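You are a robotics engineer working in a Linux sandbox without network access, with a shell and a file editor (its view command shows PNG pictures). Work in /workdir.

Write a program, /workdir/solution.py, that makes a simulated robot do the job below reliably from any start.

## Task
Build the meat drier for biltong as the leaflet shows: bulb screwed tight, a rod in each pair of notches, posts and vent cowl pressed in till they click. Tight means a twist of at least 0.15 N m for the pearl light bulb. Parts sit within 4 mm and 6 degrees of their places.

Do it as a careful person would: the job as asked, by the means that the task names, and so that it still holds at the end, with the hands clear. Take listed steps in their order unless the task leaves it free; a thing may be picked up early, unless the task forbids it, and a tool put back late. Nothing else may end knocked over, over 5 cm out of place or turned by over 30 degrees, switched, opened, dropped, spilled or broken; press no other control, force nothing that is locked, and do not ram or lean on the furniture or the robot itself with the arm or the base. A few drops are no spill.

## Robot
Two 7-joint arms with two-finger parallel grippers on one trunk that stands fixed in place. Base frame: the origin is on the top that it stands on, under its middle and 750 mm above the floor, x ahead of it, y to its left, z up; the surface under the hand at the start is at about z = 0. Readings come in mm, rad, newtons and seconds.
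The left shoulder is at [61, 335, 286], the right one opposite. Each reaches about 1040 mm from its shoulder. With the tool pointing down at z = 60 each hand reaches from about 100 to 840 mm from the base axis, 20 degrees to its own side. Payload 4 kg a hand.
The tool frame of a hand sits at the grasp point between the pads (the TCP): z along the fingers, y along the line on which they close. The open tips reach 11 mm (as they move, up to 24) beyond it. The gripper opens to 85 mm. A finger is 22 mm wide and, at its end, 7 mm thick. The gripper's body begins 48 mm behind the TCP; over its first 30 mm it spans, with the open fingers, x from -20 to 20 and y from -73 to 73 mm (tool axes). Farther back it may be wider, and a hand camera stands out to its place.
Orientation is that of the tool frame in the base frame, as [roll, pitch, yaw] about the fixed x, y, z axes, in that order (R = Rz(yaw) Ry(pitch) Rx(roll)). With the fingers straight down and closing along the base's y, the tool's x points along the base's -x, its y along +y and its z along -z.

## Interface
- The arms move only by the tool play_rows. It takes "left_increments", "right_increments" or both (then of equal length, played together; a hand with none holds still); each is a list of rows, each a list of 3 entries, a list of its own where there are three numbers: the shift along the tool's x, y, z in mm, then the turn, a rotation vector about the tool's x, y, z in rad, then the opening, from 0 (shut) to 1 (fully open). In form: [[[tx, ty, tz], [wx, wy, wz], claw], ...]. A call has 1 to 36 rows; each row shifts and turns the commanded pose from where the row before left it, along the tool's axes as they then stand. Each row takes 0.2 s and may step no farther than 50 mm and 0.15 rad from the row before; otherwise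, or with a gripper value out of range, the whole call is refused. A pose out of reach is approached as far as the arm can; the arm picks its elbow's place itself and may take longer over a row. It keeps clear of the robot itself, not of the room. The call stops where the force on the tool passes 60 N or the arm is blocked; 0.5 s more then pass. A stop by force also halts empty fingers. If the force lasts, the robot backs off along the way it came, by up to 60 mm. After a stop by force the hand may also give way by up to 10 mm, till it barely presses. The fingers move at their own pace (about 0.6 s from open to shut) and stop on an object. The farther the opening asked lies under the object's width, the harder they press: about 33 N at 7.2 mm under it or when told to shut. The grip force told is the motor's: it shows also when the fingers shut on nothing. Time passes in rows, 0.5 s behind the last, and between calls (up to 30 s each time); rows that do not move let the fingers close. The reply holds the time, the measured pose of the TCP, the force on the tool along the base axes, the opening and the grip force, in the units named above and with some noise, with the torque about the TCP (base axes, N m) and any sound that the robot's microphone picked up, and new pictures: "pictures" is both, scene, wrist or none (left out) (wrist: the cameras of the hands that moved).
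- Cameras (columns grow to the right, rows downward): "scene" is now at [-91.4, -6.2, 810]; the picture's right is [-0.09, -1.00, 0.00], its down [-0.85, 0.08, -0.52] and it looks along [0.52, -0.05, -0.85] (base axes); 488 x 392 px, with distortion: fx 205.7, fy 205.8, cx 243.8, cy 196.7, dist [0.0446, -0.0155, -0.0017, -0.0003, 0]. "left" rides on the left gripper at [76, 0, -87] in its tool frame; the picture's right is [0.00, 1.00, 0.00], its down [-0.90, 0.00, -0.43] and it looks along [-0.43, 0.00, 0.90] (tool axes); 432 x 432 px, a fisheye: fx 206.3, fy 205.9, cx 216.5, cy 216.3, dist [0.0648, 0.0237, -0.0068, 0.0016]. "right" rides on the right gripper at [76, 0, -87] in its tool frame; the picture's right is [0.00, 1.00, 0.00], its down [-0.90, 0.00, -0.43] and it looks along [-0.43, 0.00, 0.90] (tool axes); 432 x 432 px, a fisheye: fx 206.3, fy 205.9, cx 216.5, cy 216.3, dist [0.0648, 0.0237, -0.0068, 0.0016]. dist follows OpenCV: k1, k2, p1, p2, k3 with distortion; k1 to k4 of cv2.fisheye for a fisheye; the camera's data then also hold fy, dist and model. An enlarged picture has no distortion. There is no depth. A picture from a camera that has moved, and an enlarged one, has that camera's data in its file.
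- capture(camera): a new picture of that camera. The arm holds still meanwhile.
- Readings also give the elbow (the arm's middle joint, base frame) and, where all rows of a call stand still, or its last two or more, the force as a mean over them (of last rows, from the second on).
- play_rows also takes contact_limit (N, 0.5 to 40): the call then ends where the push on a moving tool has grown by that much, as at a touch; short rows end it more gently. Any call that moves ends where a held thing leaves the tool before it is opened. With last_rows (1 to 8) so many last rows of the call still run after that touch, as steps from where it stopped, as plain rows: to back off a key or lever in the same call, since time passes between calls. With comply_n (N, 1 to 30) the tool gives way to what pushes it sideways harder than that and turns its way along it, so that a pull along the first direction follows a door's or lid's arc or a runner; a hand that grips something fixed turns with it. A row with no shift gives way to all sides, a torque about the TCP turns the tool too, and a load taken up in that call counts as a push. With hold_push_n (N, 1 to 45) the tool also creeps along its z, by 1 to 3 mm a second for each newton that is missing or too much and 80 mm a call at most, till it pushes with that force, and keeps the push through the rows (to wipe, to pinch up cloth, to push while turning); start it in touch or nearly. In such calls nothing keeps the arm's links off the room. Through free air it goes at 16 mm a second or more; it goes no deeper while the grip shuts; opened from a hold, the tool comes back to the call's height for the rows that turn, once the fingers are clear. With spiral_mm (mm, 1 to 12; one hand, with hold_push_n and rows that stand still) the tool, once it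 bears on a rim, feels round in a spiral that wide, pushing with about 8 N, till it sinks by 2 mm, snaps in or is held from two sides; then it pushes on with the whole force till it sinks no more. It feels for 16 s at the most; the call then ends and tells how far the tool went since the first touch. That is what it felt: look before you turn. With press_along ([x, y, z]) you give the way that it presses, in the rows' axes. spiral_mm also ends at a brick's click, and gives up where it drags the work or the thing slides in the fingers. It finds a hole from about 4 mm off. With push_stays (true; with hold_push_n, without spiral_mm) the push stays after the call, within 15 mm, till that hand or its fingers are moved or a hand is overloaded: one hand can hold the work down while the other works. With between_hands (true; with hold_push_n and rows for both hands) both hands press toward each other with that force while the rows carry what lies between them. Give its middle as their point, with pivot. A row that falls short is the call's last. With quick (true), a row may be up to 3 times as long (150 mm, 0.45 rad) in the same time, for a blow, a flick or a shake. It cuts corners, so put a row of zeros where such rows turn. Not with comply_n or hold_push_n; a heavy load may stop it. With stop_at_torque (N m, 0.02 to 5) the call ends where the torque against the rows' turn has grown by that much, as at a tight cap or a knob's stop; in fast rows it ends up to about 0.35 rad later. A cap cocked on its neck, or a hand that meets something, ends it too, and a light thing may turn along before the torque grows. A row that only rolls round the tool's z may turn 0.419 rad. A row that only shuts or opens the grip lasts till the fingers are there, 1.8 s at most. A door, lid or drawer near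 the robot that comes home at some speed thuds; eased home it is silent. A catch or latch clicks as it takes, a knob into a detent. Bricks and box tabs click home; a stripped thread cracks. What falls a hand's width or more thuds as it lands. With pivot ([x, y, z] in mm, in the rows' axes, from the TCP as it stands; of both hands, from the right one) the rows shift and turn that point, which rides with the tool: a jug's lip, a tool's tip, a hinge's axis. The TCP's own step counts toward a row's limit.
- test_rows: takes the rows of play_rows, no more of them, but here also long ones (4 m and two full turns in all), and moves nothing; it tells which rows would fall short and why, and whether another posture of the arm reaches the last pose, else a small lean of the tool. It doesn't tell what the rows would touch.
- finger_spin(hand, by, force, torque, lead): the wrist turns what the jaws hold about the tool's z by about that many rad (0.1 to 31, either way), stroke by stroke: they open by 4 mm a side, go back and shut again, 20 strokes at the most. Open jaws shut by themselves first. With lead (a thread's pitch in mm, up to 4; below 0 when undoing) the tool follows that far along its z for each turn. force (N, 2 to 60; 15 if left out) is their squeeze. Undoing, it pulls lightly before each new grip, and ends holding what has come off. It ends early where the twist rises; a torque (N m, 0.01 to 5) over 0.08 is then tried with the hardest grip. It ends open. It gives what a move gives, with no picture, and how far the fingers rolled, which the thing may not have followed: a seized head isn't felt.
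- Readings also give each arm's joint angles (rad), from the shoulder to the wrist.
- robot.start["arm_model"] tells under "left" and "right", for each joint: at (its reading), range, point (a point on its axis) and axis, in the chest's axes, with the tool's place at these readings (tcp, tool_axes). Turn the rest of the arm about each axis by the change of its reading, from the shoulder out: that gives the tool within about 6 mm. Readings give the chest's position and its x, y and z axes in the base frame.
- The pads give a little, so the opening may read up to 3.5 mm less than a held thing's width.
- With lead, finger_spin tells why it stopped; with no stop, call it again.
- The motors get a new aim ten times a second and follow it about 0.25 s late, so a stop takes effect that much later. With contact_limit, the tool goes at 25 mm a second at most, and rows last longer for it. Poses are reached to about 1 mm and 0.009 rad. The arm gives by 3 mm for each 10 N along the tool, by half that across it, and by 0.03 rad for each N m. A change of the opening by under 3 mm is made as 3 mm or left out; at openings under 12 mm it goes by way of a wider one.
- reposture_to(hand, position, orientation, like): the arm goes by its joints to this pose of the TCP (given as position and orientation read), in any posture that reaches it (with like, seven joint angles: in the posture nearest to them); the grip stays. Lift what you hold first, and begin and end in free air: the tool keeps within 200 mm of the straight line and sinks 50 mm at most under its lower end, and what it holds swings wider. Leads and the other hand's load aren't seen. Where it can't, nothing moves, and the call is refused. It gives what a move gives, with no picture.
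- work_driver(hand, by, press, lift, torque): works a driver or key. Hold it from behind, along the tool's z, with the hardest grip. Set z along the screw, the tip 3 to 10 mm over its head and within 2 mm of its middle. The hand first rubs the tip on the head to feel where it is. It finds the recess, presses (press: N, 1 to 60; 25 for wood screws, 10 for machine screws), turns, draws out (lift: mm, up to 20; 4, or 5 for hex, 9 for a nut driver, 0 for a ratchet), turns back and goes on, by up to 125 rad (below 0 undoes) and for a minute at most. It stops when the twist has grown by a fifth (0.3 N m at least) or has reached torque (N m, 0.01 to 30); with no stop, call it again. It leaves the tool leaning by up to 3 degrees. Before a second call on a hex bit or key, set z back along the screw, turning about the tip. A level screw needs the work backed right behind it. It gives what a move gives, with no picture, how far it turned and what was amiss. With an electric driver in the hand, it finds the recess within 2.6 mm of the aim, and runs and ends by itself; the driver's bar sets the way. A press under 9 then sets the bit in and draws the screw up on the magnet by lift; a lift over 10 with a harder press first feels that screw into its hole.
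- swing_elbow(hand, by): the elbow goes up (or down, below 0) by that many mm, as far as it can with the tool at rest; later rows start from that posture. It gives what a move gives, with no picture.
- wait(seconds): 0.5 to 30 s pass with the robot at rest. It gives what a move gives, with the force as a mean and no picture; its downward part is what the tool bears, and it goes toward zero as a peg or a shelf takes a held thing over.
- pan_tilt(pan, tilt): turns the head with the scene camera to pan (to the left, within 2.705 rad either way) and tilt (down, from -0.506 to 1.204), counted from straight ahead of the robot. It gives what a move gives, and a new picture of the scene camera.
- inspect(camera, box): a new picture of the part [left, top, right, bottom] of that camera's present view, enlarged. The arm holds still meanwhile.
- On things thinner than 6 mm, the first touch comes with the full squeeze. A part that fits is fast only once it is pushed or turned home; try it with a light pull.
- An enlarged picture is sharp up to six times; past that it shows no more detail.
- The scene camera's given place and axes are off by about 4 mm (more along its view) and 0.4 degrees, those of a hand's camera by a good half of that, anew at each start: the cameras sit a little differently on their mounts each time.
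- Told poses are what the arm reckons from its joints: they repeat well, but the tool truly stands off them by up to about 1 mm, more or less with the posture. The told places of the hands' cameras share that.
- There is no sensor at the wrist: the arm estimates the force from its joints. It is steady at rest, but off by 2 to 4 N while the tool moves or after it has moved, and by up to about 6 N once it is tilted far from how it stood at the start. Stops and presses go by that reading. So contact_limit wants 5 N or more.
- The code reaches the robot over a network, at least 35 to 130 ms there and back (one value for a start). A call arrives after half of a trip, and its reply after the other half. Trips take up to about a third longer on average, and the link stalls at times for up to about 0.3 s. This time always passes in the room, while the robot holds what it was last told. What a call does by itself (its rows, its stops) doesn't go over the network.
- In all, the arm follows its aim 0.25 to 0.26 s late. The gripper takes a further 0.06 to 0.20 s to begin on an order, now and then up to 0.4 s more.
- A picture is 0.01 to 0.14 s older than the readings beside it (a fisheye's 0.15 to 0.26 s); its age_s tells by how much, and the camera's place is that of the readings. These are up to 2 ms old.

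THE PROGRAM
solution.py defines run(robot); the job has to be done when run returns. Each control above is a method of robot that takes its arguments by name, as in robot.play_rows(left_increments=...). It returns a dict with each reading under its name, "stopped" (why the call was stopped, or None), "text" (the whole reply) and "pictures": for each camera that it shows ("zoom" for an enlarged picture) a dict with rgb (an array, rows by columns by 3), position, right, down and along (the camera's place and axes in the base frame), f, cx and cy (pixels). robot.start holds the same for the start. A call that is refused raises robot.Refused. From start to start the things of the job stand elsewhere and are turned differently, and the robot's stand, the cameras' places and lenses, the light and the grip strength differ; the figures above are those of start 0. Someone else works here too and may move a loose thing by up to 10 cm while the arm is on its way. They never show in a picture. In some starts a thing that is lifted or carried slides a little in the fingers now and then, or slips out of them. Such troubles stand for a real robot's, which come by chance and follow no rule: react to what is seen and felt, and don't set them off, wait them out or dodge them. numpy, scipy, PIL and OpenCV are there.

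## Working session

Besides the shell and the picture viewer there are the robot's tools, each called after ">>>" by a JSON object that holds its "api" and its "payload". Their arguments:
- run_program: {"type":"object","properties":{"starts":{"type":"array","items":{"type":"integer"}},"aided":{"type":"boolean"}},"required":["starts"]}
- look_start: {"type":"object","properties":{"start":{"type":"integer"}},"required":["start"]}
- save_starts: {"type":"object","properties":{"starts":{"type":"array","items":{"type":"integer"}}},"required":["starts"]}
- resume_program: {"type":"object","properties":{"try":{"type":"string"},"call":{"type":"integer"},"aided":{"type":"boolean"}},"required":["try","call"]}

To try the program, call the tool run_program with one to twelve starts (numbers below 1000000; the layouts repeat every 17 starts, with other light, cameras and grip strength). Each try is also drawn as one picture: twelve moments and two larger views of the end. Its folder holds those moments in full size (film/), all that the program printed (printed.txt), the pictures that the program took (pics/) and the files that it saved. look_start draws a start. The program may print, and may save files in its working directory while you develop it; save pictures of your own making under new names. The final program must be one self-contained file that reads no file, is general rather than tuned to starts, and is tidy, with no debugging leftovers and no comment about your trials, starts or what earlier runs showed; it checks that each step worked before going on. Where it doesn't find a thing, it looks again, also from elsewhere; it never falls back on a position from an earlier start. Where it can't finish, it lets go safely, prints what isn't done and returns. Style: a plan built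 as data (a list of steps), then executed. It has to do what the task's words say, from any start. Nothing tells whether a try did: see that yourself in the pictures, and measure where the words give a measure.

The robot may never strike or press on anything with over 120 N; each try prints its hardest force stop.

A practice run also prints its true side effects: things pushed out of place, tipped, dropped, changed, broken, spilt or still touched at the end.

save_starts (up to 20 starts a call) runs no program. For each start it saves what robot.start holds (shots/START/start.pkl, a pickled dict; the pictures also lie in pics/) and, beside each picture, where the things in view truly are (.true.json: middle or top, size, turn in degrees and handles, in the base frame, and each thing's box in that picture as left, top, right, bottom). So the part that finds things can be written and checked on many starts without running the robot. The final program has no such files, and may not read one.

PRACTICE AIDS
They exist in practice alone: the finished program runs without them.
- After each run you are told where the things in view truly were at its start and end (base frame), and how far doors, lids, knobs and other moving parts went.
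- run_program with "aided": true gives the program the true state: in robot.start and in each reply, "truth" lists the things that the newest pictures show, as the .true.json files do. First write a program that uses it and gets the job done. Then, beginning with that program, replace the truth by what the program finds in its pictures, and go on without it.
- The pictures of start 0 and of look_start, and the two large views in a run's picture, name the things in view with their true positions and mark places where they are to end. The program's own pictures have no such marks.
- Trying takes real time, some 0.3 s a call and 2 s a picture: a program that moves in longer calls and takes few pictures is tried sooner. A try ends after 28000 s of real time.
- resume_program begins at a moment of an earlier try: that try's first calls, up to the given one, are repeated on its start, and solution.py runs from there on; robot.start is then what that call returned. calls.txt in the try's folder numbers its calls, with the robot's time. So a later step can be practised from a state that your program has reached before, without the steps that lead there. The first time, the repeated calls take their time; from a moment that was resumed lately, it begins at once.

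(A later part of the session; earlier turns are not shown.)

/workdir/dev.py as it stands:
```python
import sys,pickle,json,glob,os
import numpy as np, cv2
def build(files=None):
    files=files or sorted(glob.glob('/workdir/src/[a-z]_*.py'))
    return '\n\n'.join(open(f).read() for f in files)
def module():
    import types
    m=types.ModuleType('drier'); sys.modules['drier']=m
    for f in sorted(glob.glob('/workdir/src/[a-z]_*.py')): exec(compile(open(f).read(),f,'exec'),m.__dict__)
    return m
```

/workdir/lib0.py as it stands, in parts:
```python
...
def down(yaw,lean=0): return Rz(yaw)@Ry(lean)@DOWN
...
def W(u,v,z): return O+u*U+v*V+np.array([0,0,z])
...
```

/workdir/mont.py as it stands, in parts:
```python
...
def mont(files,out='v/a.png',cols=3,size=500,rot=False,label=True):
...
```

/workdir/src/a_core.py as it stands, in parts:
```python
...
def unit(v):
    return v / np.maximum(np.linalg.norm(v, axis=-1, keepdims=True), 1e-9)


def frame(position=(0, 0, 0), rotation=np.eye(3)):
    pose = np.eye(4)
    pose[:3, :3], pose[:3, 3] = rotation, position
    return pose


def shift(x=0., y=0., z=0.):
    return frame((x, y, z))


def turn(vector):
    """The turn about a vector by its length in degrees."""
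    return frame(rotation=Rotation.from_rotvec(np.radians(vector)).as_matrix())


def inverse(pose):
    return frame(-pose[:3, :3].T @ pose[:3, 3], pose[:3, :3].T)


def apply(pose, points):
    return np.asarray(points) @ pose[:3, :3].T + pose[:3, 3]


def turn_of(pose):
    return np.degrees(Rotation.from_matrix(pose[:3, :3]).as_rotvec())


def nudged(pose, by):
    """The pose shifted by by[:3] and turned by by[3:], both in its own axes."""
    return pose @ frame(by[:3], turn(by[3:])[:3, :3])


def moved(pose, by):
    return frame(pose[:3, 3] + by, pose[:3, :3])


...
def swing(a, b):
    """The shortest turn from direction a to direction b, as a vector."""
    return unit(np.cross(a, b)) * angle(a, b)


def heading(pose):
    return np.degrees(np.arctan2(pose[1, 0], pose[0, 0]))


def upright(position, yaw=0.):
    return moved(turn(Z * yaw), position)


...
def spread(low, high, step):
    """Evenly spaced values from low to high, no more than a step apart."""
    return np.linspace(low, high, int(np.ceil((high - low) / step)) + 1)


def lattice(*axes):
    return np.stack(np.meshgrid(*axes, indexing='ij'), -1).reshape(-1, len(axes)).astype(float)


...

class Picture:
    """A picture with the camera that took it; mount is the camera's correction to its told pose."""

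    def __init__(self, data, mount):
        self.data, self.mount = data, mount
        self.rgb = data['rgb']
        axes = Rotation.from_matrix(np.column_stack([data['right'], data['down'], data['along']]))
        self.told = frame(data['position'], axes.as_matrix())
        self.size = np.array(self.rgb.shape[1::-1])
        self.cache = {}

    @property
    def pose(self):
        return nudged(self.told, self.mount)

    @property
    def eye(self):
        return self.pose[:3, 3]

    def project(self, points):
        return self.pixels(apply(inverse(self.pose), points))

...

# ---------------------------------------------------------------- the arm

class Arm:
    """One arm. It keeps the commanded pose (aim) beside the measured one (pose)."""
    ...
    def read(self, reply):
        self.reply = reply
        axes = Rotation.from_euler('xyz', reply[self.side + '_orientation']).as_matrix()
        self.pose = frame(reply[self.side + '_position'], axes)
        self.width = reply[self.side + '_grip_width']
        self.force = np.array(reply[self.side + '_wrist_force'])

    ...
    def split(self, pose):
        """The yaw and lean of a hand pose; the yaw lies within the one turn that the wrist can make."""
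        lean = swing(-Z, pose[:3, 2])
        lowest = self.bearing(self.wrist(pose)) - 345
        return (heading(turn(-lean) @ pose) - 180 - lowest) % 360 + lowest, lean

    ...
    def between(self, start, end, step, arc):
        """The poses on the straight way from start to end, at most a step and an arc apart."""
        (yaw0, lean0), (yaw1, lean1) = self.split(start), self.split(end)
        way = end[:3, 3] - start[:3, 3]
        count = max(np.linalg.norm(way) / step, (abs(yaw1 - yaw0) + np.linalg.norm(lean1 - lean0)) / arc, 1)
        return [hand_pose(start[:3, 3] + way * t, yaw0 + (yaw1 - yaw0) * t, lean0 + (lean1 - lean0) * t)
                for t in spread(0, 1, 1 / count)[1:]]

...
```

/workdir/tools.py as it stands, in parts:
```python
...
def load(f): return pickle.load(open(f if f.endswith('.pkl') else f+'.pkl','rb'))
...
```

View /workdir/v/a.png

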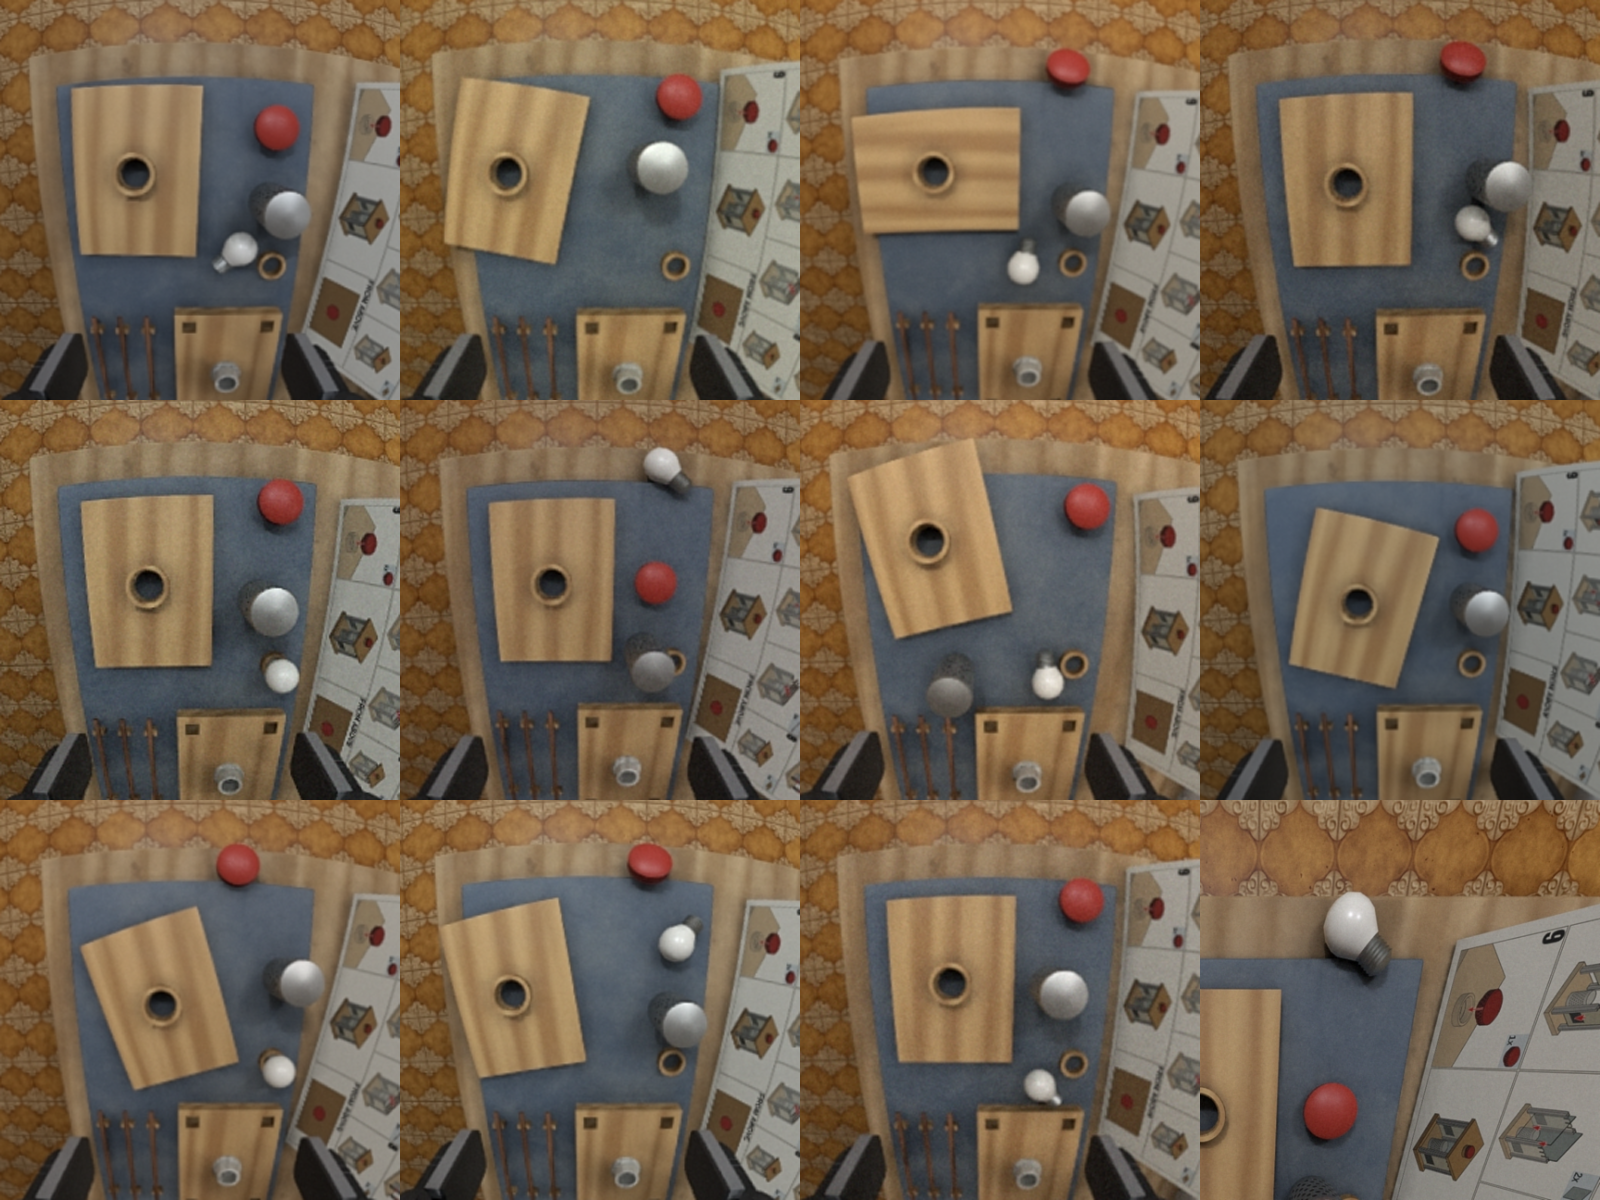

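```bash
cd /workdir/src && python3 - <<'E'
s=open('a_core.py').read()
old=s[s.index("class Picture:"):s.index("    @property\n    def pose(self):")]
new='''class Picture:
    """A picture and its camera. mount corrects the camera's told pose; boxes are what may hide things in it."""

    def __init__(self, data, mount=np.zeros(6), boxes=()):
        self.data, self.mount, self.boxes = data, mount, boxes
        self.rgb = data['rgb'].astype(np.float32)
        axes = Rotation.from_matrix(np.column_stack([data['right'], data['down'], data['along']]))
        self.told = frame(data['position'], axes.as_matrix())
        self.size = np.array(self.rgb.shape[1::-1])
        self.tones = np.sqrt(self.rgb + 8)
        self.maps = {}

'''
s=s.replace(old,new)
mark="\n\n# ---------------------------------------------------------------- the arm"
s=s.replace(mark,'''
    def shows(self, points):
        """Which points lie inside the picture and behind none of the boxes."""
        local = apply(inverse(self.pose), points)
        pixels = self.pixels(local)
        seen = (local[:, 2] > 5) & np.all((pixels > 3) & (pixels < self.size - 4), axis=1)
        if self.data.get('model') == 'fisheye':
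            seen &= np.linalg.norm(pixels - self.size / 2, axis=1) < .53 * self.size[0]
        for pose, half in self.boxes:
            back = inverse(pose)
            start = apply(back, self.eye)
            ray = apply(back, points) - start + 1e-9
            ends = (-half - start) / ray, (half - start) / ray
            enter, leave = np.minimum(*ends).max(1), np.maximum(*ends).min(1)
            seen &= ~((enter < leave) & (enter > 0) & (enter < 1))
        return seen

    def scale(self, point):
        """Pixels per mm at a point."""
        return self.data['f'] / np.linalg.norm(point - self.eye)

    def edges(self, blur):
        """For each pixel, how clearly an edge runs there; the phase is twice the angle of its normal."""
        level = max(0, round(2 * np.log2(blur / .7)))
        if level not in self.maps:
            blur = .7 * 2 ** (level / 2)
            fine = max(.7, blur / 2.5)
            smooth = cv2.GaussianBlur(self.tones, (0, 0), fine)
            slope = (cv2.Scharr(smooth, -1, 1, 0) + 1j * cv2.Scharr(smooth, -1, 0, 1)) * (fine / 32)
            doubled = (slope ** 2).sum(2) / ((abs(slope) ** 2).sum(2) + .15 ** 2)
            doubled = cv2.GaussianBlur(np.dstack([doubled.real, doubled.imag]), (0, 0), blur * .8)
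            self.maps[level] = doubled[..., 0] + 1j * doubled[..., 1]
        return self.maps[level]

    def likeness(self, colour):
        """For each pixel, how well it matches one of COLOURS, from 0 to 1."""
        if colour not in self.maps:
            smooth = cv2.GaussianBlur(self.rgb, (0, 0), 1) + 4
            self.maps[colour] = np.clip(COLOURS[colour](*np.moveaxis(smooth, 2, 0)), 0, 1)
        return self.maps[colour]

    def at(self, image, pixels):
        column, row = np.moveaxis(np.clip(np.rint(pixels), 0, self.size - 1).astype(int), -1, 0)
        return image[row, column]


COLOURS = {
    'blue': lambda r, g, b: np.minimum((b / r - 1.1) * 8, (g / r - 1) * 12),
    'wood': lambda r, g, b: (r / b - 1.2) * 4,
    'brown': lambda r, g, b: np.minimum((r / g - 1.2) * 5, (150 - g) / 50),
    'red': lambda r, g, b: np.minimum((r / g - 1.45) * 3, (b / g - .7) * 8),
    'pale': lambda r, g, b: np.minimum((.33 - abs(np.log(r / b) - .08)) * 8, (g - 45) / 50),
    'grey': lambda r, g, b: (.4 - abs(np.log(r / b))) * 6,
}
'''+mark)
open('a_core.py','w').write(s)
E
cat > b_shapes.py <<'E'
# ---------------------------------------------------------------- shapes

def block(low, high, step=4):
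    """Points on the faces of a box."""
    points = lattice(*(spread(a, b, step) if b > a else [a] for a, b in zip(low, high)))
    return points[np.any(np.isclose(points, low) | np.isclose(points, high), axis=1)]


def corners(low, high):
    return lattice(*zip(low, high))


def circle(radius, z, count=32):
    t = np.arange(count) * 2 * np.pi / count
    return np.column_stack([radius * np.cos(t), radius * np.sin(t), np.full(count, z)])


def oblong(half_x, half_y, z, x=0, y=0):
    return np.array([[x + a * half_x, y + b * half_y, z] for a, b in ((1, 1), (-1, 1), (-1, -1), (1, -1))])


def lathe(profile, step=None):
    """Points on the surface that a profile of (radius, z) sweeps; with a step, filled in between."""
    profile = np.array(profile, float)
    if step:
        profile = np.vstack([a + (b - a) * spread(0, 1, step / np.linalg.norm(b - a))[:, None]
                             for a, b in zip(profile, profile[1:])])
    return np.vstack([circle(radius, z, 40) for radius, z in profile])


def pieces(starts, ends, step=8):
    """Lines cut into short pieces, as an array of (start, end)."""
    counts = np.ceil(np.linalg.norm(ends - starts, axis=1) / step + 1e-6).astype(int)
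    line = np.repeat(np.arange(len(counts)), counts)
    part = np.arange(len(line)) - np.repeat(np.cumsum(counts) - counts, counts)
    way = (ends - starts)[line] / counts[line, None]
    first = starts[line] + way * part[:, None]
    return np.stack([first, first + way], axis=1)


def mark(points, facing=Z, closed=True):
    """A line that shows from the side that it faces, as an array of (start, end, facing)."""
    points = np.array(points, float)
    cut = pieces(points, np.roll(points, -1, 0)) if closed else pieces(points[:-1], points[1:])
    return np.concatenate([cut, np.broadcast_to(facing, (len(cut), 1, 3))], axis=1)


class Shape:
    """What shows of a thing: the outline of its convex hulls, its marks, and the colour at some spots."""

    def __init__(self, hulls=(), marks=(), colour=None, spots=()):
        self.hulls, self.colour, self.spots = hulls, colour, np.array(spots, float)
        self.marks = np.concatenate(marks) if marks else np.zeros((0, 3, 3))
        points = np.vstack([*hulls, self.marks[:, 0]])
        self.middle = (points.min(0) + points.max(0)) / 2
        self.radius = np.linalg.norm(points - self.middle, axis=1).max()

    def lines(self, eye):
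        """The short pieces of edge that show from a point."""
        shown = [self.marks[np.einsum('ij,ij->i', eye - self.marks[:, 0], self.marks[:, 2]) >= 0, :2]]
        axes = turn(swing(Z, self.middle - eye + 1e-6))[:3, :3]

        def flat(points):
            local = (points - eye) @ axes
            return (1000 * local[:, :2] / np.maximum(local[:, 2:], 1)).astype(np.float32)

        rims = [hull[cv2.convexHull(flat(hull), returnPoints=False)[:, 0]] for hull in self.hulls]
        for rim in rims:
            cut = pieces(rim, np.roll(rim, -1, 0))
            for other in (flat(r) for r in rims if r is not rim):
                cut = cut[[cv2.pointPolygonTest(other, p, False) < 0 for p in flat(cut.mean(1)).tolist()]]
            shown.append(cut)
        return np.concatenate(shown)

    def sample(self, picture, pose, count):
        """Points spread evenly along the edges in a picture, their normals there, and the length shown in px."""
        cut = self.lines(apply(inverse(pose), picture.eye))
        cut = cut[picture.shows(apply(pose, cut.mean(1)))]
        run = np.diff(picture.project(apply(pose, cut)), axis=1)[:, 0]
        length = np.linalg.norm(run, axis=1)
        total = length.sum()
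        if total < 12:
            return None
        along = (np.arange(count) + .5) * total / count
        index = np.searchsorted(np.cumsum(length), along)
        part = 1 - (np.cumsum(length)[index] - along) / length[index]
        points = cut[index, 0] + (cut[index, 1] - cut[index, 0]) * part[:, None]
        return points, unit(run[index]) @ np.array([[0., 1], [-1, 0]]), total


def hand_boxes(width):
    """The hand at an opening, as boxes (pose, half sizes) in the tool frame."""
    def link(a, b, half_x, half_thick):
        (ya, za), (yb, zb) = a, b
        pose = moved(turn(X * np.degrees(np.arctan2(ya - yb, zb - za))), (0, (ya + yb) / 2, (za + zb) / 2))
        return pose, np.array([half_x, half_thick, np.hypot(ya - yb, za - zb) / 2])

    half, tip = width / 2, finger_tip(width)
    elbow = np.interp(width, (0, 40, 85), (56, 62, 63)), np.interp(width, (0, 40, 85), (-61, -73, -87))
    boxes = [(shift(0, 0, -63), np.array([20, 30, 15])), (shift(0, 0, -108), np.array([37, 42, 32])),
             (shift(76, 0, -100) @ turn(Y * -25), np.array([18, 20, 14]))]
    for side in (1, -1):
        for a, b, half_x, half_thick in (((half + 3.6, tip), (half + 3.6, tip - 38), 11, 3.6),
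                                         ((half + 6, tip - 22), (half + 26, tip - 52), 13, 6),
                                         ((half + 26, tip - 47), elbow, 13, 6),
                                         ((half + 8, tip - 40), (14, -77), 19.5, 6.5)):
            boxes.append(link((side * a[0], a[1]), (side * b[0], b[1]), half_x, half_thick))
    return boxes


def finger_tip(width):
    """How far the finger tips reach beyond the TCP at an opening."""
    return np.sqrt(57.5 ** 2 - (width / 2 - 5.7) ** 2) - 33


def hand_points(width):
    boxes = hand_boxes(width) + [(shift(40, 0, -125), np.array([40, 20, 12]))]
    return np.vstack([apply(pose, block(-half, half, 7 if half[1] < 7 else 16)) for pose, half in boxes]
                     + [circle(48, z, 16) for z in range(-140, -340, -25)])


# The board's and the base's frames lie in the middle of their top faces, the bulb's in the middle of its
# globe, the rod's in its middle, and those of all other parts in the middle of their undersides.
BOARD_HALF, BOARD_THICK = (440, 170), 12
BASE_HALF, BASE_THICK = (112, 82), 28
HOLES = [(x, y) for x in (-90, 90) for y in (-60, 60)]
HOLE_DEPTH, POST_LENGTH, PANEL_HEIGHT, NOTCH_DEPTH = 18, 218, 198, 24
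NOTCHES = (-30, 0, 30)
GLOBE = [(22.5 * np.sin(t), 22.5 * np.cos(t)) for t in np.radians(np.arange(0, 181, 12))]
GLASS = GLOBE[:11] + [(13.2, -24)]
CAP = [(13, -24), (13, -42), (7, -47.5)]
GUARD = [(28.5, 0), (28.5, 92), (0, 94)]
COWL_HEAD = [(27.6, 10), (27.6, 23), (24, 27), (15, 30), (0, 31)]
COWL_STEM = [(19, 0), (20, 10)]


def checker(z, x=0, y=0):
    """The pattern on a post's top."""
    return [mark(oblong(4, 4, z, x, y))] + [mark(oblong(2.55, 2.55, z, x + a, y + b))
                                            for a in (-6.55, 6.55) for b in (-6.55, 6.55)]


def panel_marks(half, notches):
    top = [(half, PANEL_HEIGHT)]
    for x in notches[::-1]:
        side = [(8.5, PANEL_HEIGHT), (4.7, PANEL_HEIGHT - 7), (4.7, PANEL_HEIGHT - NOTCH_DEPTH)]
        top += [(x + a, z) for a, z in side] + [(x - a, z) for a, z in side[::-1]]
    top += [(-half, PANEL_HEIGHT)]
    marks = []
    for y in (-1.5, 1.5):
        marks.append(mark([(x, y, z) for x, z in top + [(-half, 8), (3 - half, 0), (half - 3, 0), (half, 8)]], Y * y))
        for x in (-half, half):
            marks.append(mark([(x, y, 8), (x, y, PANEL_HEIGHT)], X * x, closed=False))
    flats = [(a, b) for (a, za), (b, zb) in zip(top, top[1:]) if za == zb == PANEL_HEIGHT]
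    return marks + [mark(oblong((a - b) / 2, 1.5, PANEL_HEIGHT, (a + b) / 2)) for a, b in flats]


BOARD = Shape(marks=[mark(oblong(*BOARD_HALF, 0))])
HOLDER_MARKS = [mark(circle(18.5, 28)), mark(circle(15, 28))]
HOLDER = Shape(marks=HOLDER_MARKS, colour='pale', spots=circle(16.7, 28, 8))
BASE = Shape(marks=[mark(oblong(*BASE_HALF, 0))] + [mark(oblong(10.6, 10.6, 0, x, y)) for x, y in HOLES],
             colour='wood', spots=oblong(60, 55, 0))
FRAME = Shape(marks=[m for x, y in HOLES for m in checker(POST_LENGTH - HOLE_DEPTH, x, y)])
RING = Shape(marks=[mark(circle(20, 14)), mark(circle(14.5, 14))], colour='wood', spots=circle(17.2, 14, 8))
BALL = Shape([lathe(GLOBE)], colour='pale', spots=np.vstack([circle(14, 0, 8), [(0, 0, 0)]]))
BULB = Shape([lathe(GLASS), lathe(CAP)], colour='pale', spots=circle(12, 0, 6))
GUARD_SHAPE = Shape([lathe(GUARD)], [mark(circle(28.5, 92))], 'grey', circle(14, 92, 6))
POST = Shape([corners((-10, -10, 0), (10, 10, POST_LENGTH - 5))], checker(POST_LENGTH))
END_PANEL = Shape(marks=panel_marks(55, NOTCHES), colour='pale',
                  spots=[(x, 0, PANEL_HEIGHT - 3) for x in (-46, -15, 15, 46)])
PANE = Shape(marks=panel_marks(85, ()))
ROD = Shape([lathe([(4, -102), (4, 102)])], colour='brown', spots=Z * spread(-95, 95, 19)[:, None])
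COLLAR_MARKS = [mark(circle(27, 33)), mark(circle(22, 33))]
COLLAR = Shape(marks=COLLAR_MARKS, colour='wood', spots=circle(40, 20, 8))
LID = Shape(marks=COLLAR_MARKS + [mark(oblong(*BASE_HALF, 20))], colour='wood', spots=oblong(95, 65, 20))
COWL = Shape([lathe(COWL_HEAD), lathe(COWL_STEM)], colour='red', spots=circle(17, 22, 8))


# ---------------------------------------------------------------- matching shapes to pictures

def rate(shape, pose, pictures, blur, turns=None, shifts=np.zeros((1, 3)), count=100):
    """How well a shape matches the pictures, from about 0 to 1, after each of some small turns and shifts."""
    total, weight, hue = 0, 25, 0
    for picture in pictures:
        sample = shape.sample(picture, pose, count)
        if sample is None:
            continue
        points, normals, length = sample

        def pixels(local):
            world = apply(pose, local)
            return picture.project((world if turns is None else world @ turns.transpose(0, 2, 1)) + shifts[:, None])

        edges = picture.edges(blur * picture.scale(apply(pose, points.mean(0))))
        match = (picture.at(edges, pixels(points)) * (normals @ (1, -1j)) ** 2).real.mean(1)
        if shape.colour:
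            spots = shape.spots[picture.shows(apply(pose, shape.spots))]
            if len(spots):
                match *= .3 + .7 * picture.at(picture.likeness(shape.colour), pixels(spots)).mean(1)
        share = min(length, 100 + length / 4)
        total, weight = total + match * share, weight + share
    return total / weight + np.zeros(len(shifts))


def quality(shape, pose, pictures, blur=.5):
    return rate(shape, pose, pictures, blur, count=200)[0]


def narrow(shape, pose, pictures, doubt, pivot=None, rounds=8, finest=.4):
    """The best pose near a guess, by a random search that narrows down.

    doubt holds the likely shifts and turns along the axes of pivot (by default level, at the shape's middle)."""
    pivot = frame(apply(pose, shape.middle)) if pivot is None else pivot
    random = np.random.default_rng(0)
    axes, root = pivot[:3, :3], np.diag(np.array(doubt, float))
    for _ in range(rounds):
        steps = random.standard_normal((300, 6)) @ root
        steps[0] = 0
        turns = Rotation.from_rotvec(np.radians(steps[:, 3:]) @ axes.T).as_matrix()
        shifts = pivot[:3, 3] + steps[:, :3] @ axes.T - turns @ pivot[:3, 3]
        sizes = np.sort(steps.std(0) * np.r_[1, 1, 1, [shape.radius / 80] * 3])
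        scores = rate(shape, pose, pictures, np.clip(sizes[-2] / 2, finest, 4), turns, shifts, 80)
        order = np.argsort(-scores)
        best = order[0]
        change = frame(shifts[best], turns[best])
        pose, pivot = change @ pose, frame(apply(change, pivot[:3, 3]), axes)
        near = steps[order[:25]] - steps[best]
        values, vectors = np.linalg.eigh(.5 * near.T @ near / len(near) + .1 * root.T @ root)
        root = (vectors * np.sqrt(np.maximum(values, 0))).T
    return pose


def trace(picture, pixels, normals, reach):
    """The offset along each normal to the clearest edge nearby, and that edge's weight."""
    offsets = np.arange(-np.ceil(reach) - 2, np.ceil(reach) + 2.1, .5)
    tangents = normals @ np.array([[0., -1], [1, 0]])
    profile = 0
    for along in (-3, -1.5, 0, 1.5, 3):
        at = ((pixels + along * tangents)[:, None] + offsets[:, None] * normals[:, None]).astype(np.float32)
        profile = profile + cv2.remap(picture.tones, at[..., 0], at[..., 1], cv2.INTER_LINEAR) / 5
    slope = np.linalg.norm(ndimage.gaussian_filter1d(profile, 1.6, axis=1, order=1), axis=2) * 2
    peaks = (slope[:, 1:-1] > slope[:, :-2]) & (slope[:, 1:-1] >= slope[:, 2:])
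    merit = peaks * slope[:, 1:-1] / (slope[:, 1:-1] + .25) * np.exp(-(offsets[1:-1] / reach) ** 2)
    row, best = np.arange(len(pixels)), merit.argmax(1) + 1
    before, peak, after = (slope[row, best + i] for i in (-1, 0, 1))
    fraction = np.clip((after - before) / (2 * (2 * peak - before - after) + 1e-9), -.5, .5)
    return offsets[best] + fraction / 2, peaks[row, best - 1] * peak ** 2 / (peak ** 2 + .15 ** 2)


def solve(shape, pictures, arrange, doubt, reach):
    """Least squares on traced edges. arrange(values) sets things up and gives the shape's pose."""
    doubt = np.array(doubt, float)
    values = np.zeros(len(doubt))
    for near in (reach, reach * .7, reach * .5, reach * .35, reach * .25):
        pose, found = arrange(values * doubt), []
        for picture in pictures:
            sample = shape.sample(picture, pose, 250)
            if sample is not None:
                points, normals, length = sample
                pixels = picture.project(apply(pose, points))
                wide = np.clip(near * picture.scale(apply(pose, points.mean(0))), 1.5, 20)
                offsets, weights = trace(picture, pixels, normals, wide)
                found.append((picture, points, normals, pixels + normals * offsets[:, None],
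                              weights * min(1, length / 1500), wide / 2.5))
        if not found:
            break

        def misses(trial):
            placed = arrange(trial * doubt)
            return np.concatenate([((picture.project(apply(placed, points)) - pixels) * normals).sum(1)
                                   for picture, points, normals, pixels, _, _ in found])

        miss = misses(values)
        slopes = np.column_stack([(misses(values + step) - miss) / 1e-3 for step in np.eye(len(doubt)) * 1e-3])
        weights = np.concatenate([f[4] for f in found])
        widths = np.concatenate([np.full(len(f[4]), f[5]) for f in found])
        step = np.zeros(len(doubt))
        for _ in range(6):
            trust = slopes.T * (weights / (1 + ((miss + slopes @ step) / widths) ** 2) / 4)
            step = -np.linalg.solve(trust @ slopes + np.eye(len(doubt)), trust @ miss + values)
        values = values + step
    return arrange(values * doubt)


def polish(shape, pose, pictures, doubt, pivot=None, reach=1.5):
    pivot = frame(apply(pose, shape.middle)) if pivot is None else pivot
    return solve(shape, pictures, lambda by: nudged(pivot, by) @ inverse(pivot) @ pose, doubt, reach)


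def locate(shape, pose, pictures, doubt, pivot=None):
    """The pose of a shape near a guess, and how well it matches there."""
    pose = polish(shape, narrow(shape, pose, pictures, doubt, pivot), pictures, doubt, pivot)
    return pose, quality(shape, pose, pictures)


def scan(shape, pictures, places, attitudes, keep, apart, blur=2.5):
    """The best matching poses, some way apart, among all places (n x 3) and attitudes (poses at the origin)."""
    _, tiles = np.unique(places[:, :2] // 90, axis=0, return_inverse=True)
    scores = np.zeros((len(places), len(attitudes)))
    for tile in range(tiles.max() + 1):
        inside = tiles.ravel() == tile
        middle = places[inside].mean(0)
        for index, attitude in enumerate(attitudes):
            pose = moved(attitude, middle)
            aim = apply(pose, shape.middle)
            near = sorted((p for p in pictures if p.shows(aim[None])[0]), key=lambda p: -p.scale(aim))[:4]
            if near:
                scores[inside, index] = rate(shape, pose, near, blur, shifts=places[inside] - middle, count=50)
    best, found = scores.max(1), []
    while len(found) < keep and best.max() > 0:
        index = best.argmax()
        found.append(moved(attitudes[scores[index].argmax()], places[index]))
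        best[np.linalg.norm(places[:, :2] - places[index, :2], axis=1) < apart] = 0
    return found
E
cd /workdir && cat >> dev.py <<'E'
def pic(d,mount=None,hand=True):
    import drier as m
    from lib0 import Rot
    if isinstance(d,str): d=pickle.load(open(d if d.endswith('.pkl') else d+'.pkl','rb'))
    tool=d['tool'] if 'tool' in d else m.frame(d['tcp'],d['R'])
    p=m.Picture(d,np.zeros(6) if mount is None else mount,[(tool@a,h) for a,h in m.hand_boxes(d['width'])] if hand else ())
    p.tool=tool; return p
def draw(p,items,size=None,crop=None,gain=1.2):
    import drier as m
    im=np.clip(p.rgb[...,::-1]*gain,0,255).astype(np.uint8); o=np.zeros(2); k=1
    if crop is not None:
        c,r=crop; c=p.project(np.array(c,float)); r=r*p.scale(np.array(crop[0],float)); o=c-r; k=size/(2*r)
    elif size: k=size/im.shape[1]
    if size: im=cv2.warpAffine(im,np.array([[k,0,-o[0]*k],[0,k,-o[1]*k]]),(size,size),flags=cv2.INTER_CUBIC)
    im=np.ascontiguousarray(im)
    for shape,pose in items:
        s=shape.sample(p,pose,160)
        if s is None: continue
        for q in (p.project(m.apply(pose,s[0]))-o)*k: cv2.circle(im,(int(round(q[0]*8)),int(round(q[1]*8))),7,(0,255,0),-1,cv2.LINE_AA,3)
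    return im
def surveys():
    for f in sorted(glob.glob('/workdir/runs/01[67]_start*/survey.pkl')):
        D=pickle.load(open(f,'rb')); T={}
        for t in D['truth']: T.setdefault(t['name'],{})[tuple(np.round(np.array(t['centre'])/5))]=t
        yield int(f.split('start')[1].split('/')[0]),D,{k:list(v.values()) for k,v in T.items()}
E
cat > t1.py <<'E'
import dev,time,mont; dev.module()
from drier import *
from lib0 import W
np.set_printoptions(precision=2,suppress=True,linewidth=170)
import pickle
M={}
for s,D,T in dev.surveys():
    mount=np.zeros(6); P=[dev.pic(D[f'b{k}'],mount) for k in range(4)]
    t=time.time()
    pose=narrow(BASE,upright(W(3,63,40),136),P,(4,4,2,0,0,1.5))
    def arrange(v):
        mount[:]=v[6:]; return nudged(pose,v[:6])
    b=solve(BASE,P,arrange,(3,3,3,.1,.1,1,2,2,2,.3,.3,.3),4)
    each=[polish(BASE,b,[p],(3,3,3,0,0,1))[:3,3]-b[:3,3] for p in P]
    print(s,b[:3,3],round(heading(b),2),mount,round(quality(BASE,b,P),2),np.abs(each).max(0),round(time.time()-t,1))
    M[s]=mount.copy(),b
pickle.dump(M,open('mounts.pkl','wb'))
mont.mont([dev.draw(p,[(BASE,b),(HOLDER,b)],500) for p in P[:2]]+[dev.draw(P[1],[(BASE,b),(HOLDER,b)],500,(apply(b,[0,0,25]),35))],cols=3)
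E
python3 t1.py
```

```text
18 [ 438.16 -140.96   38.34] 134.95 [ 1.23 -0.39 -4.85 -0.16  0.08  0.05] 0.94 [0.34 0.2  0.29] 0.4
20 [ 438.63 -140.5    39.26] 135.13 [-0.63  1.28  0.95  0.01  0.02 -0.22] 0.93 [0.36 0.23 0.25] 0.3
21 [ 439.23 -141.52   39.92] 135.01 [-0.77 -1.57 -2.17  0.08 -0.04 -0.13] 0.93 [0.72 0.12 0.25] 0.3
22 [ 438.02 -139.06   39.21] 135.09 [-1.5  -0.47  3.67 -0.07  0.07  0.06] 0.72 [0.63 0.63 0.56] 0.3
24 [ 437.61 -140.55   39.72] 135.2 [-1.43  1.77 -2.77  0.17  0.09 -0.01] 0.93 [0.2  0.18 0.38] 0.4
27 [ 439.48 -142.02   38.71] 134.88 [ 0.36 -1.27 -0.69 -0.07 -0.17 -0.14] 0.94 [0.16 0.21 0.23] 0.3
28 [ 437.89 -140.87   39.49] 134.95 [ 0.52  1.48 -1.39 -0.15 -0.01 -0.24] 0.93 [0.22 0.23 0.47] 0.3
29 [ 438.23 -141.61   38.73] 135.32 [-0.6  -0.17  0.23  0.27  0.09 -0.06] 0.94 [0.08 0.12 0.19] 0.3
30 [ 439.59 -141.55   37.8 ] 134.96 [-1.89 -0.54 -1.17 -0.04 -0.09 -0.3 ] 0.93 [0.56 0.49 0.34] 0.3
32 [ 438.66 -142.57   40.26] 134.94 [ 0.29  2.56 -2.99 -0.18  0.06 -0.04] 0.94 [0.08 0.1  0.39] 0.3
33 [ 438.29 -142.83   40.82] 134.85 [ 0.49  1.21 -2.31 -0.03  0.11 -0.16] 0.94 [0.23 0.08 0.57] 0.3
```

View /workdir/v/a.png

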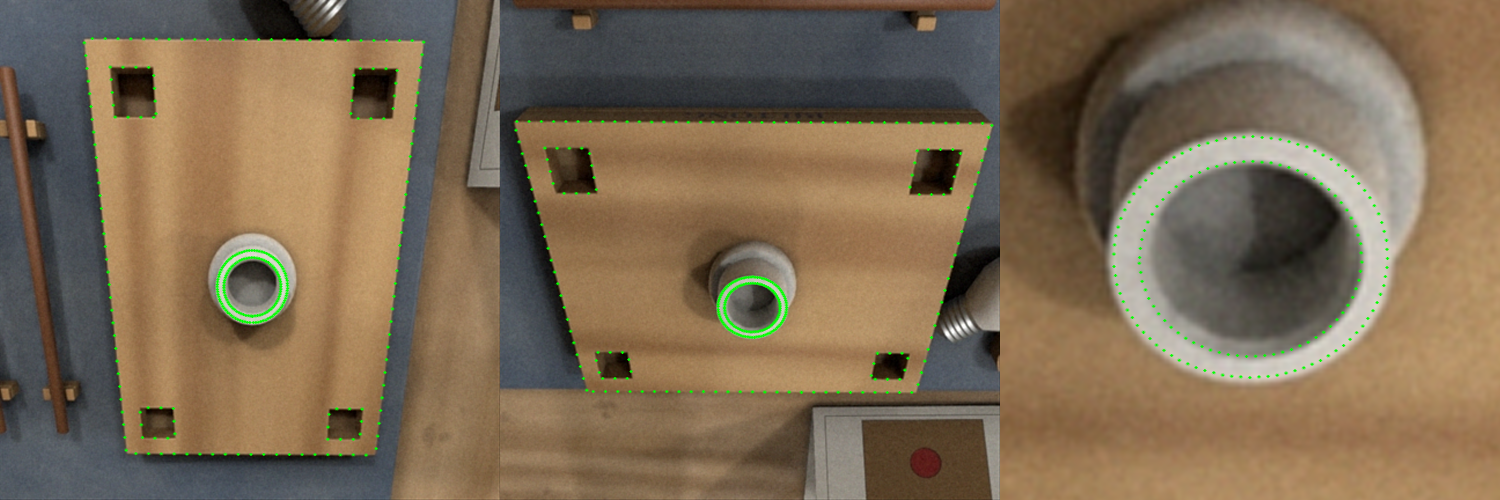

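```bash
cd /workdir && cat > t2.py <<'E'
import dev,time,mont,pickle; dev.module()
from drier import *
from lib0 import W
np.set_printoptions(precision=1,suppress=True,linewidth=170)
M=pickle.load(open('mounts.pkl','rb'))
S=list(dev.surveys()); s,D,T=S[1]; mount=M[s][0]
t=T['meat drier leaflet'][0]; L=upright(t['centre'],t['yaw']); L[2,3]=0
ims=[]
sh=Shape(marks=[mark([(-210,-96.5,0),(210,-96.5,0),(210,96.5,265),(-210,96.5,265)],np.zeros(3))])
ims.append(dev.draw(dev.pic(D['s1'],mount),[(sh,L)],500)); ims.append(dev.draw(dev.pic(D['scene'],hand=False),[(sh,L),(BOARD,upright(W(0,0,12),135))],500,(apply(L,[0,0,100]),350)))
p=dev.pic(D['s0z1'],mount); ims.append(dev.draw(p,[(RING,upright(W(-185.7,124.7,12)))],500,(W(-185.7,124.7,25),40)))
# close-ups
A=lambda n:dev.pic('runs/'+n)
def fitshow(sh,pose,ps,doubt,crop,half,k=0):
    pose,q=locate(sh,pose,ps,doubt); print(pose[:3,3],turn_of(pose),round(q,2)); ims.append(dev.draw(ps[k],[(sh,pose)],500,(apply(pose,crop),half))); return pose
ps=[dev.pic(D[k],mount) for k in ('s0z0','s0z1','s1z0','s1z1')]
t=T['drier lid'][0]; fitshow(LID,upright(t['centre'][:2]+[12],t['yaw']),ps,(2,2,2,0,0,1),[0,0,30],45)
t=T['bulb guard'][0]; fitshow(GUARD_SHAPE,upright(t['centre'][:2]+[12]),ps,(2,2,2,0,0,0),[0,0,60],65,3)
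t=T['vent cowl'][0]; fitshow(COWL,upright(t['centre'][:2]+[12]),ps,(2,2,2,0,0,0),[0,0,20],40,1)
ps=[dev.pic(D[k],mount) for k in ('s3z0','s3z1','s4z0','s4z1')]
fitshow(END_PANEL,upright(W(221,60,12),45),ps,(2,2,2,2,1,1),[0,0,170],70,3)
fitshow(POST,upright(W(230,-125,12),45),ps,(2,2,2,0,0,1),[0,0,200],25,2)
mont.mont(ims,cols=4,size=430)
E
python3 t2.py
```

```text
[ 780.3 -243.9   10.3] [  0.    0.  -57.2] 0.88
[ 660.2 -378.1    4.8] [0. 0. 0.] 0.73
[ 699.  -464.8   10.6] [0. 0. 0.] 0.71
[282.   23.8  11. ] [ 2.1  0.9 45.2] 0.65
[410.4 157.1  11.3] [-0.   0.  45.1] 0.54
```

View /workdir/v/a.png

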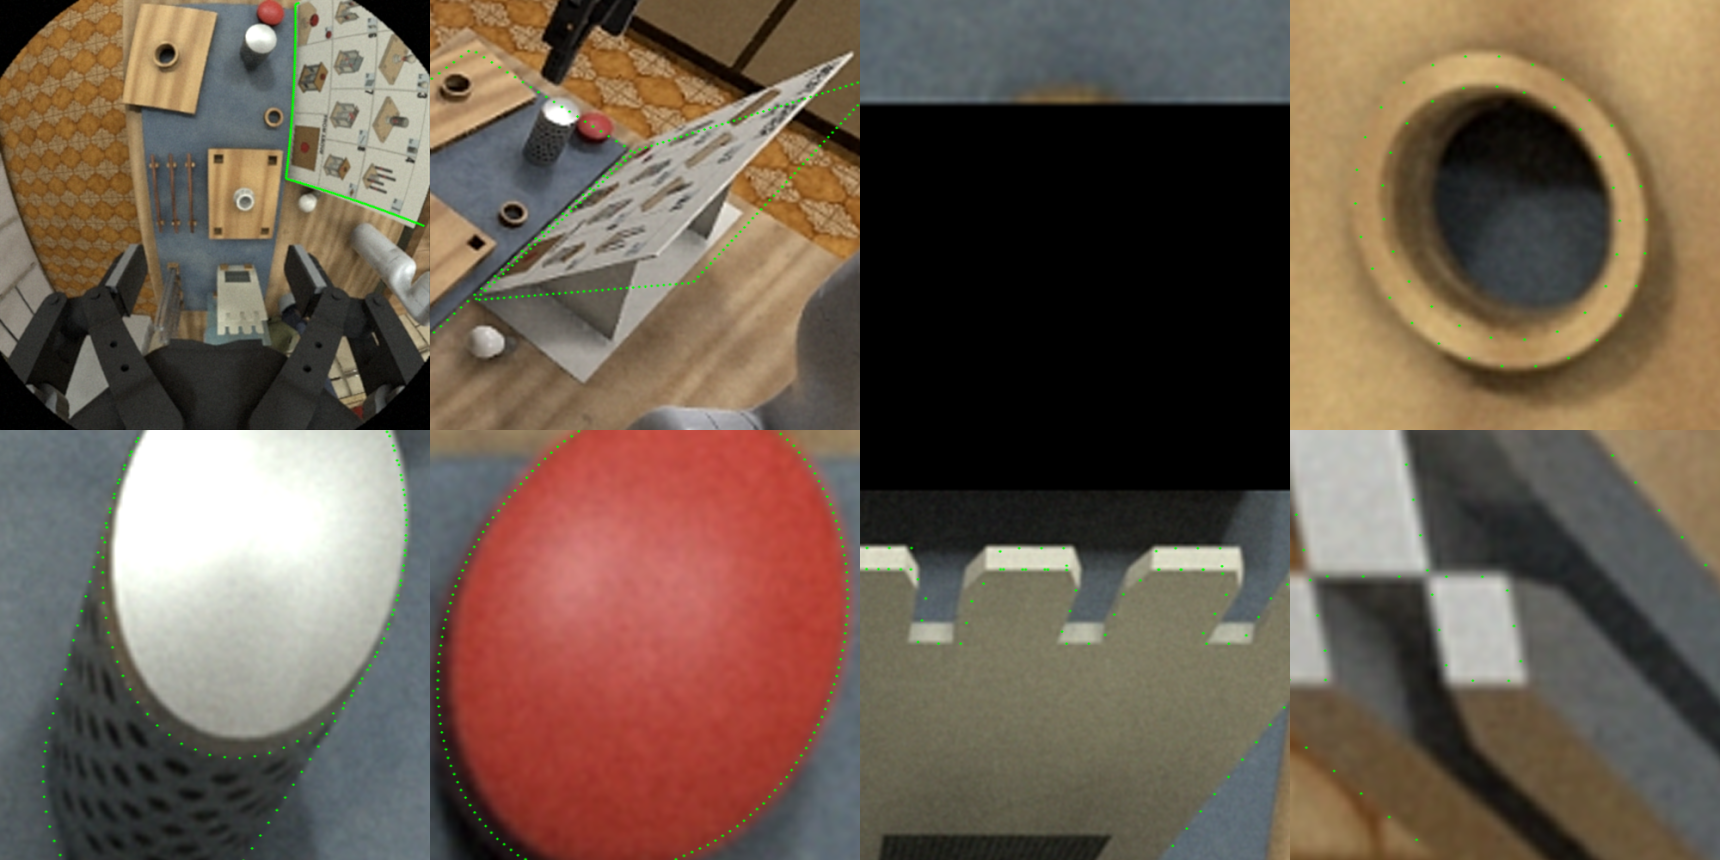

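```bash
cd /workdir && python3 - <<'E'
s=open('src/a_core.py').read()
s=s.replace('''        return self.data['f'] / np.linalg.norm(point - self.eye)
''','''        steps = self.project(point + np.eye(3)) - self.project(point)
        return np.linalg.det(steps.T @ steps) ** .25
''')
open('src/a_core.py','w').write(s)
E
cat > t3.py <<'E'
import dev,time,mont,pickle,sys; dev.module()
from drier import *
from lib0 import W
from scipy.optimize import minimize
np.set_printoptions(precision=2,suppress=True,linewidth=170)
M=pickle.load(open('mounts.pkl','rb'))
S=list(dev.surveys())
def pics(s,D,ks): return [dev.pic(D[k],M[s][0]) for k in ks]
def opt(name,make,x0,cases,doubt,step=.7):
    x=np.array(x0,float)
    for it in range(2):
        cases=[(polish(make(x),p,ps,doubt,reach=2.5),ps) for p,ps in cases]
        r=minimize(lambda x:-np.mean([quality(make(x),p,ps,.3) for p,ps in cases]),x,method='Nelder-Mead',options=dict(initial_simplex=np.vstack([x,x+np.eye(len(x))*step]),maxfev=30*len(x),xatol=.05)); x=r.x
    print(name,x,round(-r.fun,3))
def cases(part,ks,cond=lambda t:True,n=5):
    out=[]
    for s,D,T in S:
        t=T[part][0]
        if cond(t) and s!=22: out.append((upright(t['centre'][:2]+[M[s][1][2,3]-28],t['yaw']),pics(s,D,ks)))
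    return out[:n]
K=('s0z0','s0z1','s1z0','s1z1')
opt('guard',lambda x:Shape([lathe([(x[0],0),(x[0],x[1]-3),(x[2],x[1])])],[mark(circle(x[2],x[1]))]),[28.5,93,27],cases('bulb guard',K),(2,2,0,0,0,0))
opt('lid',lambda x:Shape(marks=[mark(circle(x[0],x[2])),mark(circle(x[1],x[2])),mark(oblong(112,82,x[3]))]),[27,22,33,20],cases('drier lid',K),(2,2,0,0,0,1))
opt('cowl',lambda x:Shape([lathe([(x[0],x[1]),(x[0],x[2]),(20,28.5),(0,31)])]),[27,10,24],cases('vent cowl',K,lambda t:t['centre'][2]==28),(2,2,0,0,0,0))
B=[(M[s][1],pics(s,D,['b0','b1','b2','b3'])) for s,D,T in S[:3]]
opt('holder',lambda x:Shape(marks=[mark(circle(x[0],x[2])),mark(circle(x[1],x[2]))]),[19,14.5,28],B,(1,1,0,0,0,0))
opt('base',lambda x:Shape(marks=[mark(oblong(x[0],x[1],0))]+[mark(oblong(x[2],x[2],0,a,b)) for a,b in HOLES]),[112,82,10.6],B,(1,1,1,0,0,1),.3)
C=[(upright(W(-185.7,124.7,M[s][1][2,3]-28)),pics(s,D,['s1z1','s0z1','s2z1','s1'])) for s,D,T in S if s in (20,29,21,33)]
opt('ring',lambda x:Shape(marks=[mark(circle(x[0],x[2])),mark(circle(x[1],x[2]))]),[20,14.5,14],C,(2,2,0,0,0,0))
C=[(upright(T['meat drier leaflet'][0]['centre'][:2]+[0],T['meat drier leaflet'][0]['yaw']),pics(s,D,['s0','s1','s2'])+[dev.pic(D['scene'],hand=False)]) for s,D,T in S if 'meat drier leaflet' in T][:4]
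opt('leaf',lambda x:Shape(marks=[mark([(-210,x[0],x[3]),(210,x[0],x[3]),(210,x[1],x[2]),(-210,x[1],x[2])],np.zeros(3))]),[-96.5,37.5,265,2],C,(1,1,0,0,0,.5),4)
E
time python3 t3.py; cat > t4.py <<'E'
import dev,time,mont,pickle,sys; dev.module()
from drier import *
from lib0 import W
np.set_printoptions(precision=2,suppress=True,linewidth=170)
ims=[]
A=lambda n,**k:dev.pic('runs/'+n,**k)
import lib0
def old(n):
    d=pickle.load(open('runs/'+n+'.pkl','rb')); return Picture(d)
p=old('006_start1/a1'); p0=old('006_start1/a0')
c=narrow(BALL,upright([573,-297,34.5]),[p,p0],(8,8,0,0,0,0))
best=max((c@turn(Z*a)@turn(Y*77) for a in range(0,360,5)),key=lambda q:quality(BULB,q,[p],1.5))
b,q=locate(BULB,best,[p],(1,1,2,0,0,3)); print(b[:3,3],b[:3,2],q); ims.append(dev.draw(p,[(BULB,b)],560))
p=old('006_start1/a6'); c,q=locate(COWL,upright([668,-442,12]),[p],(2,2,0,0,0,0)); print(c[:3,3],q); ims.append(dev.draw(p,[(COWL,c)],560))
p=A('015_start2/cs',hand=False); c,q=locate(COWL,upright(p.tool[:3,3]-Z*29),[p],(5,5,0,0,0,0)); print(c[:3,3],q); ims.append(dev.draw(p,[(COWL,c)],560,gain=1.6))
mont.mont(ims,cols=3,size=560)
E
python3 t4.py
```

```text
guard [27.88 90.14 27.17] 0.747
lid [26.88 21.5  33.74 17.29] 0.915
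cowl [28.12 21.66 22.  ] 0.832
holder [19.16 14.74 28.24] 0.865
base [111.91  81.86  10.52] 0.937
ring [20.34 15.06 15.05] 0.822
leaf [-98.38  52.95 265.44   4.48] 0.804
[ 585.62 -299.13   34.08] [ 0.01 -0.97  0.22] 0.555068938018524
[ 669.08 -449.25   12.  ] 0.35215540198078726
[ 670.09 -397.28  300.7 ] 0.3231159449184615
real	0m22.081s
user	0m21.491s
sys	0m0.529s
```

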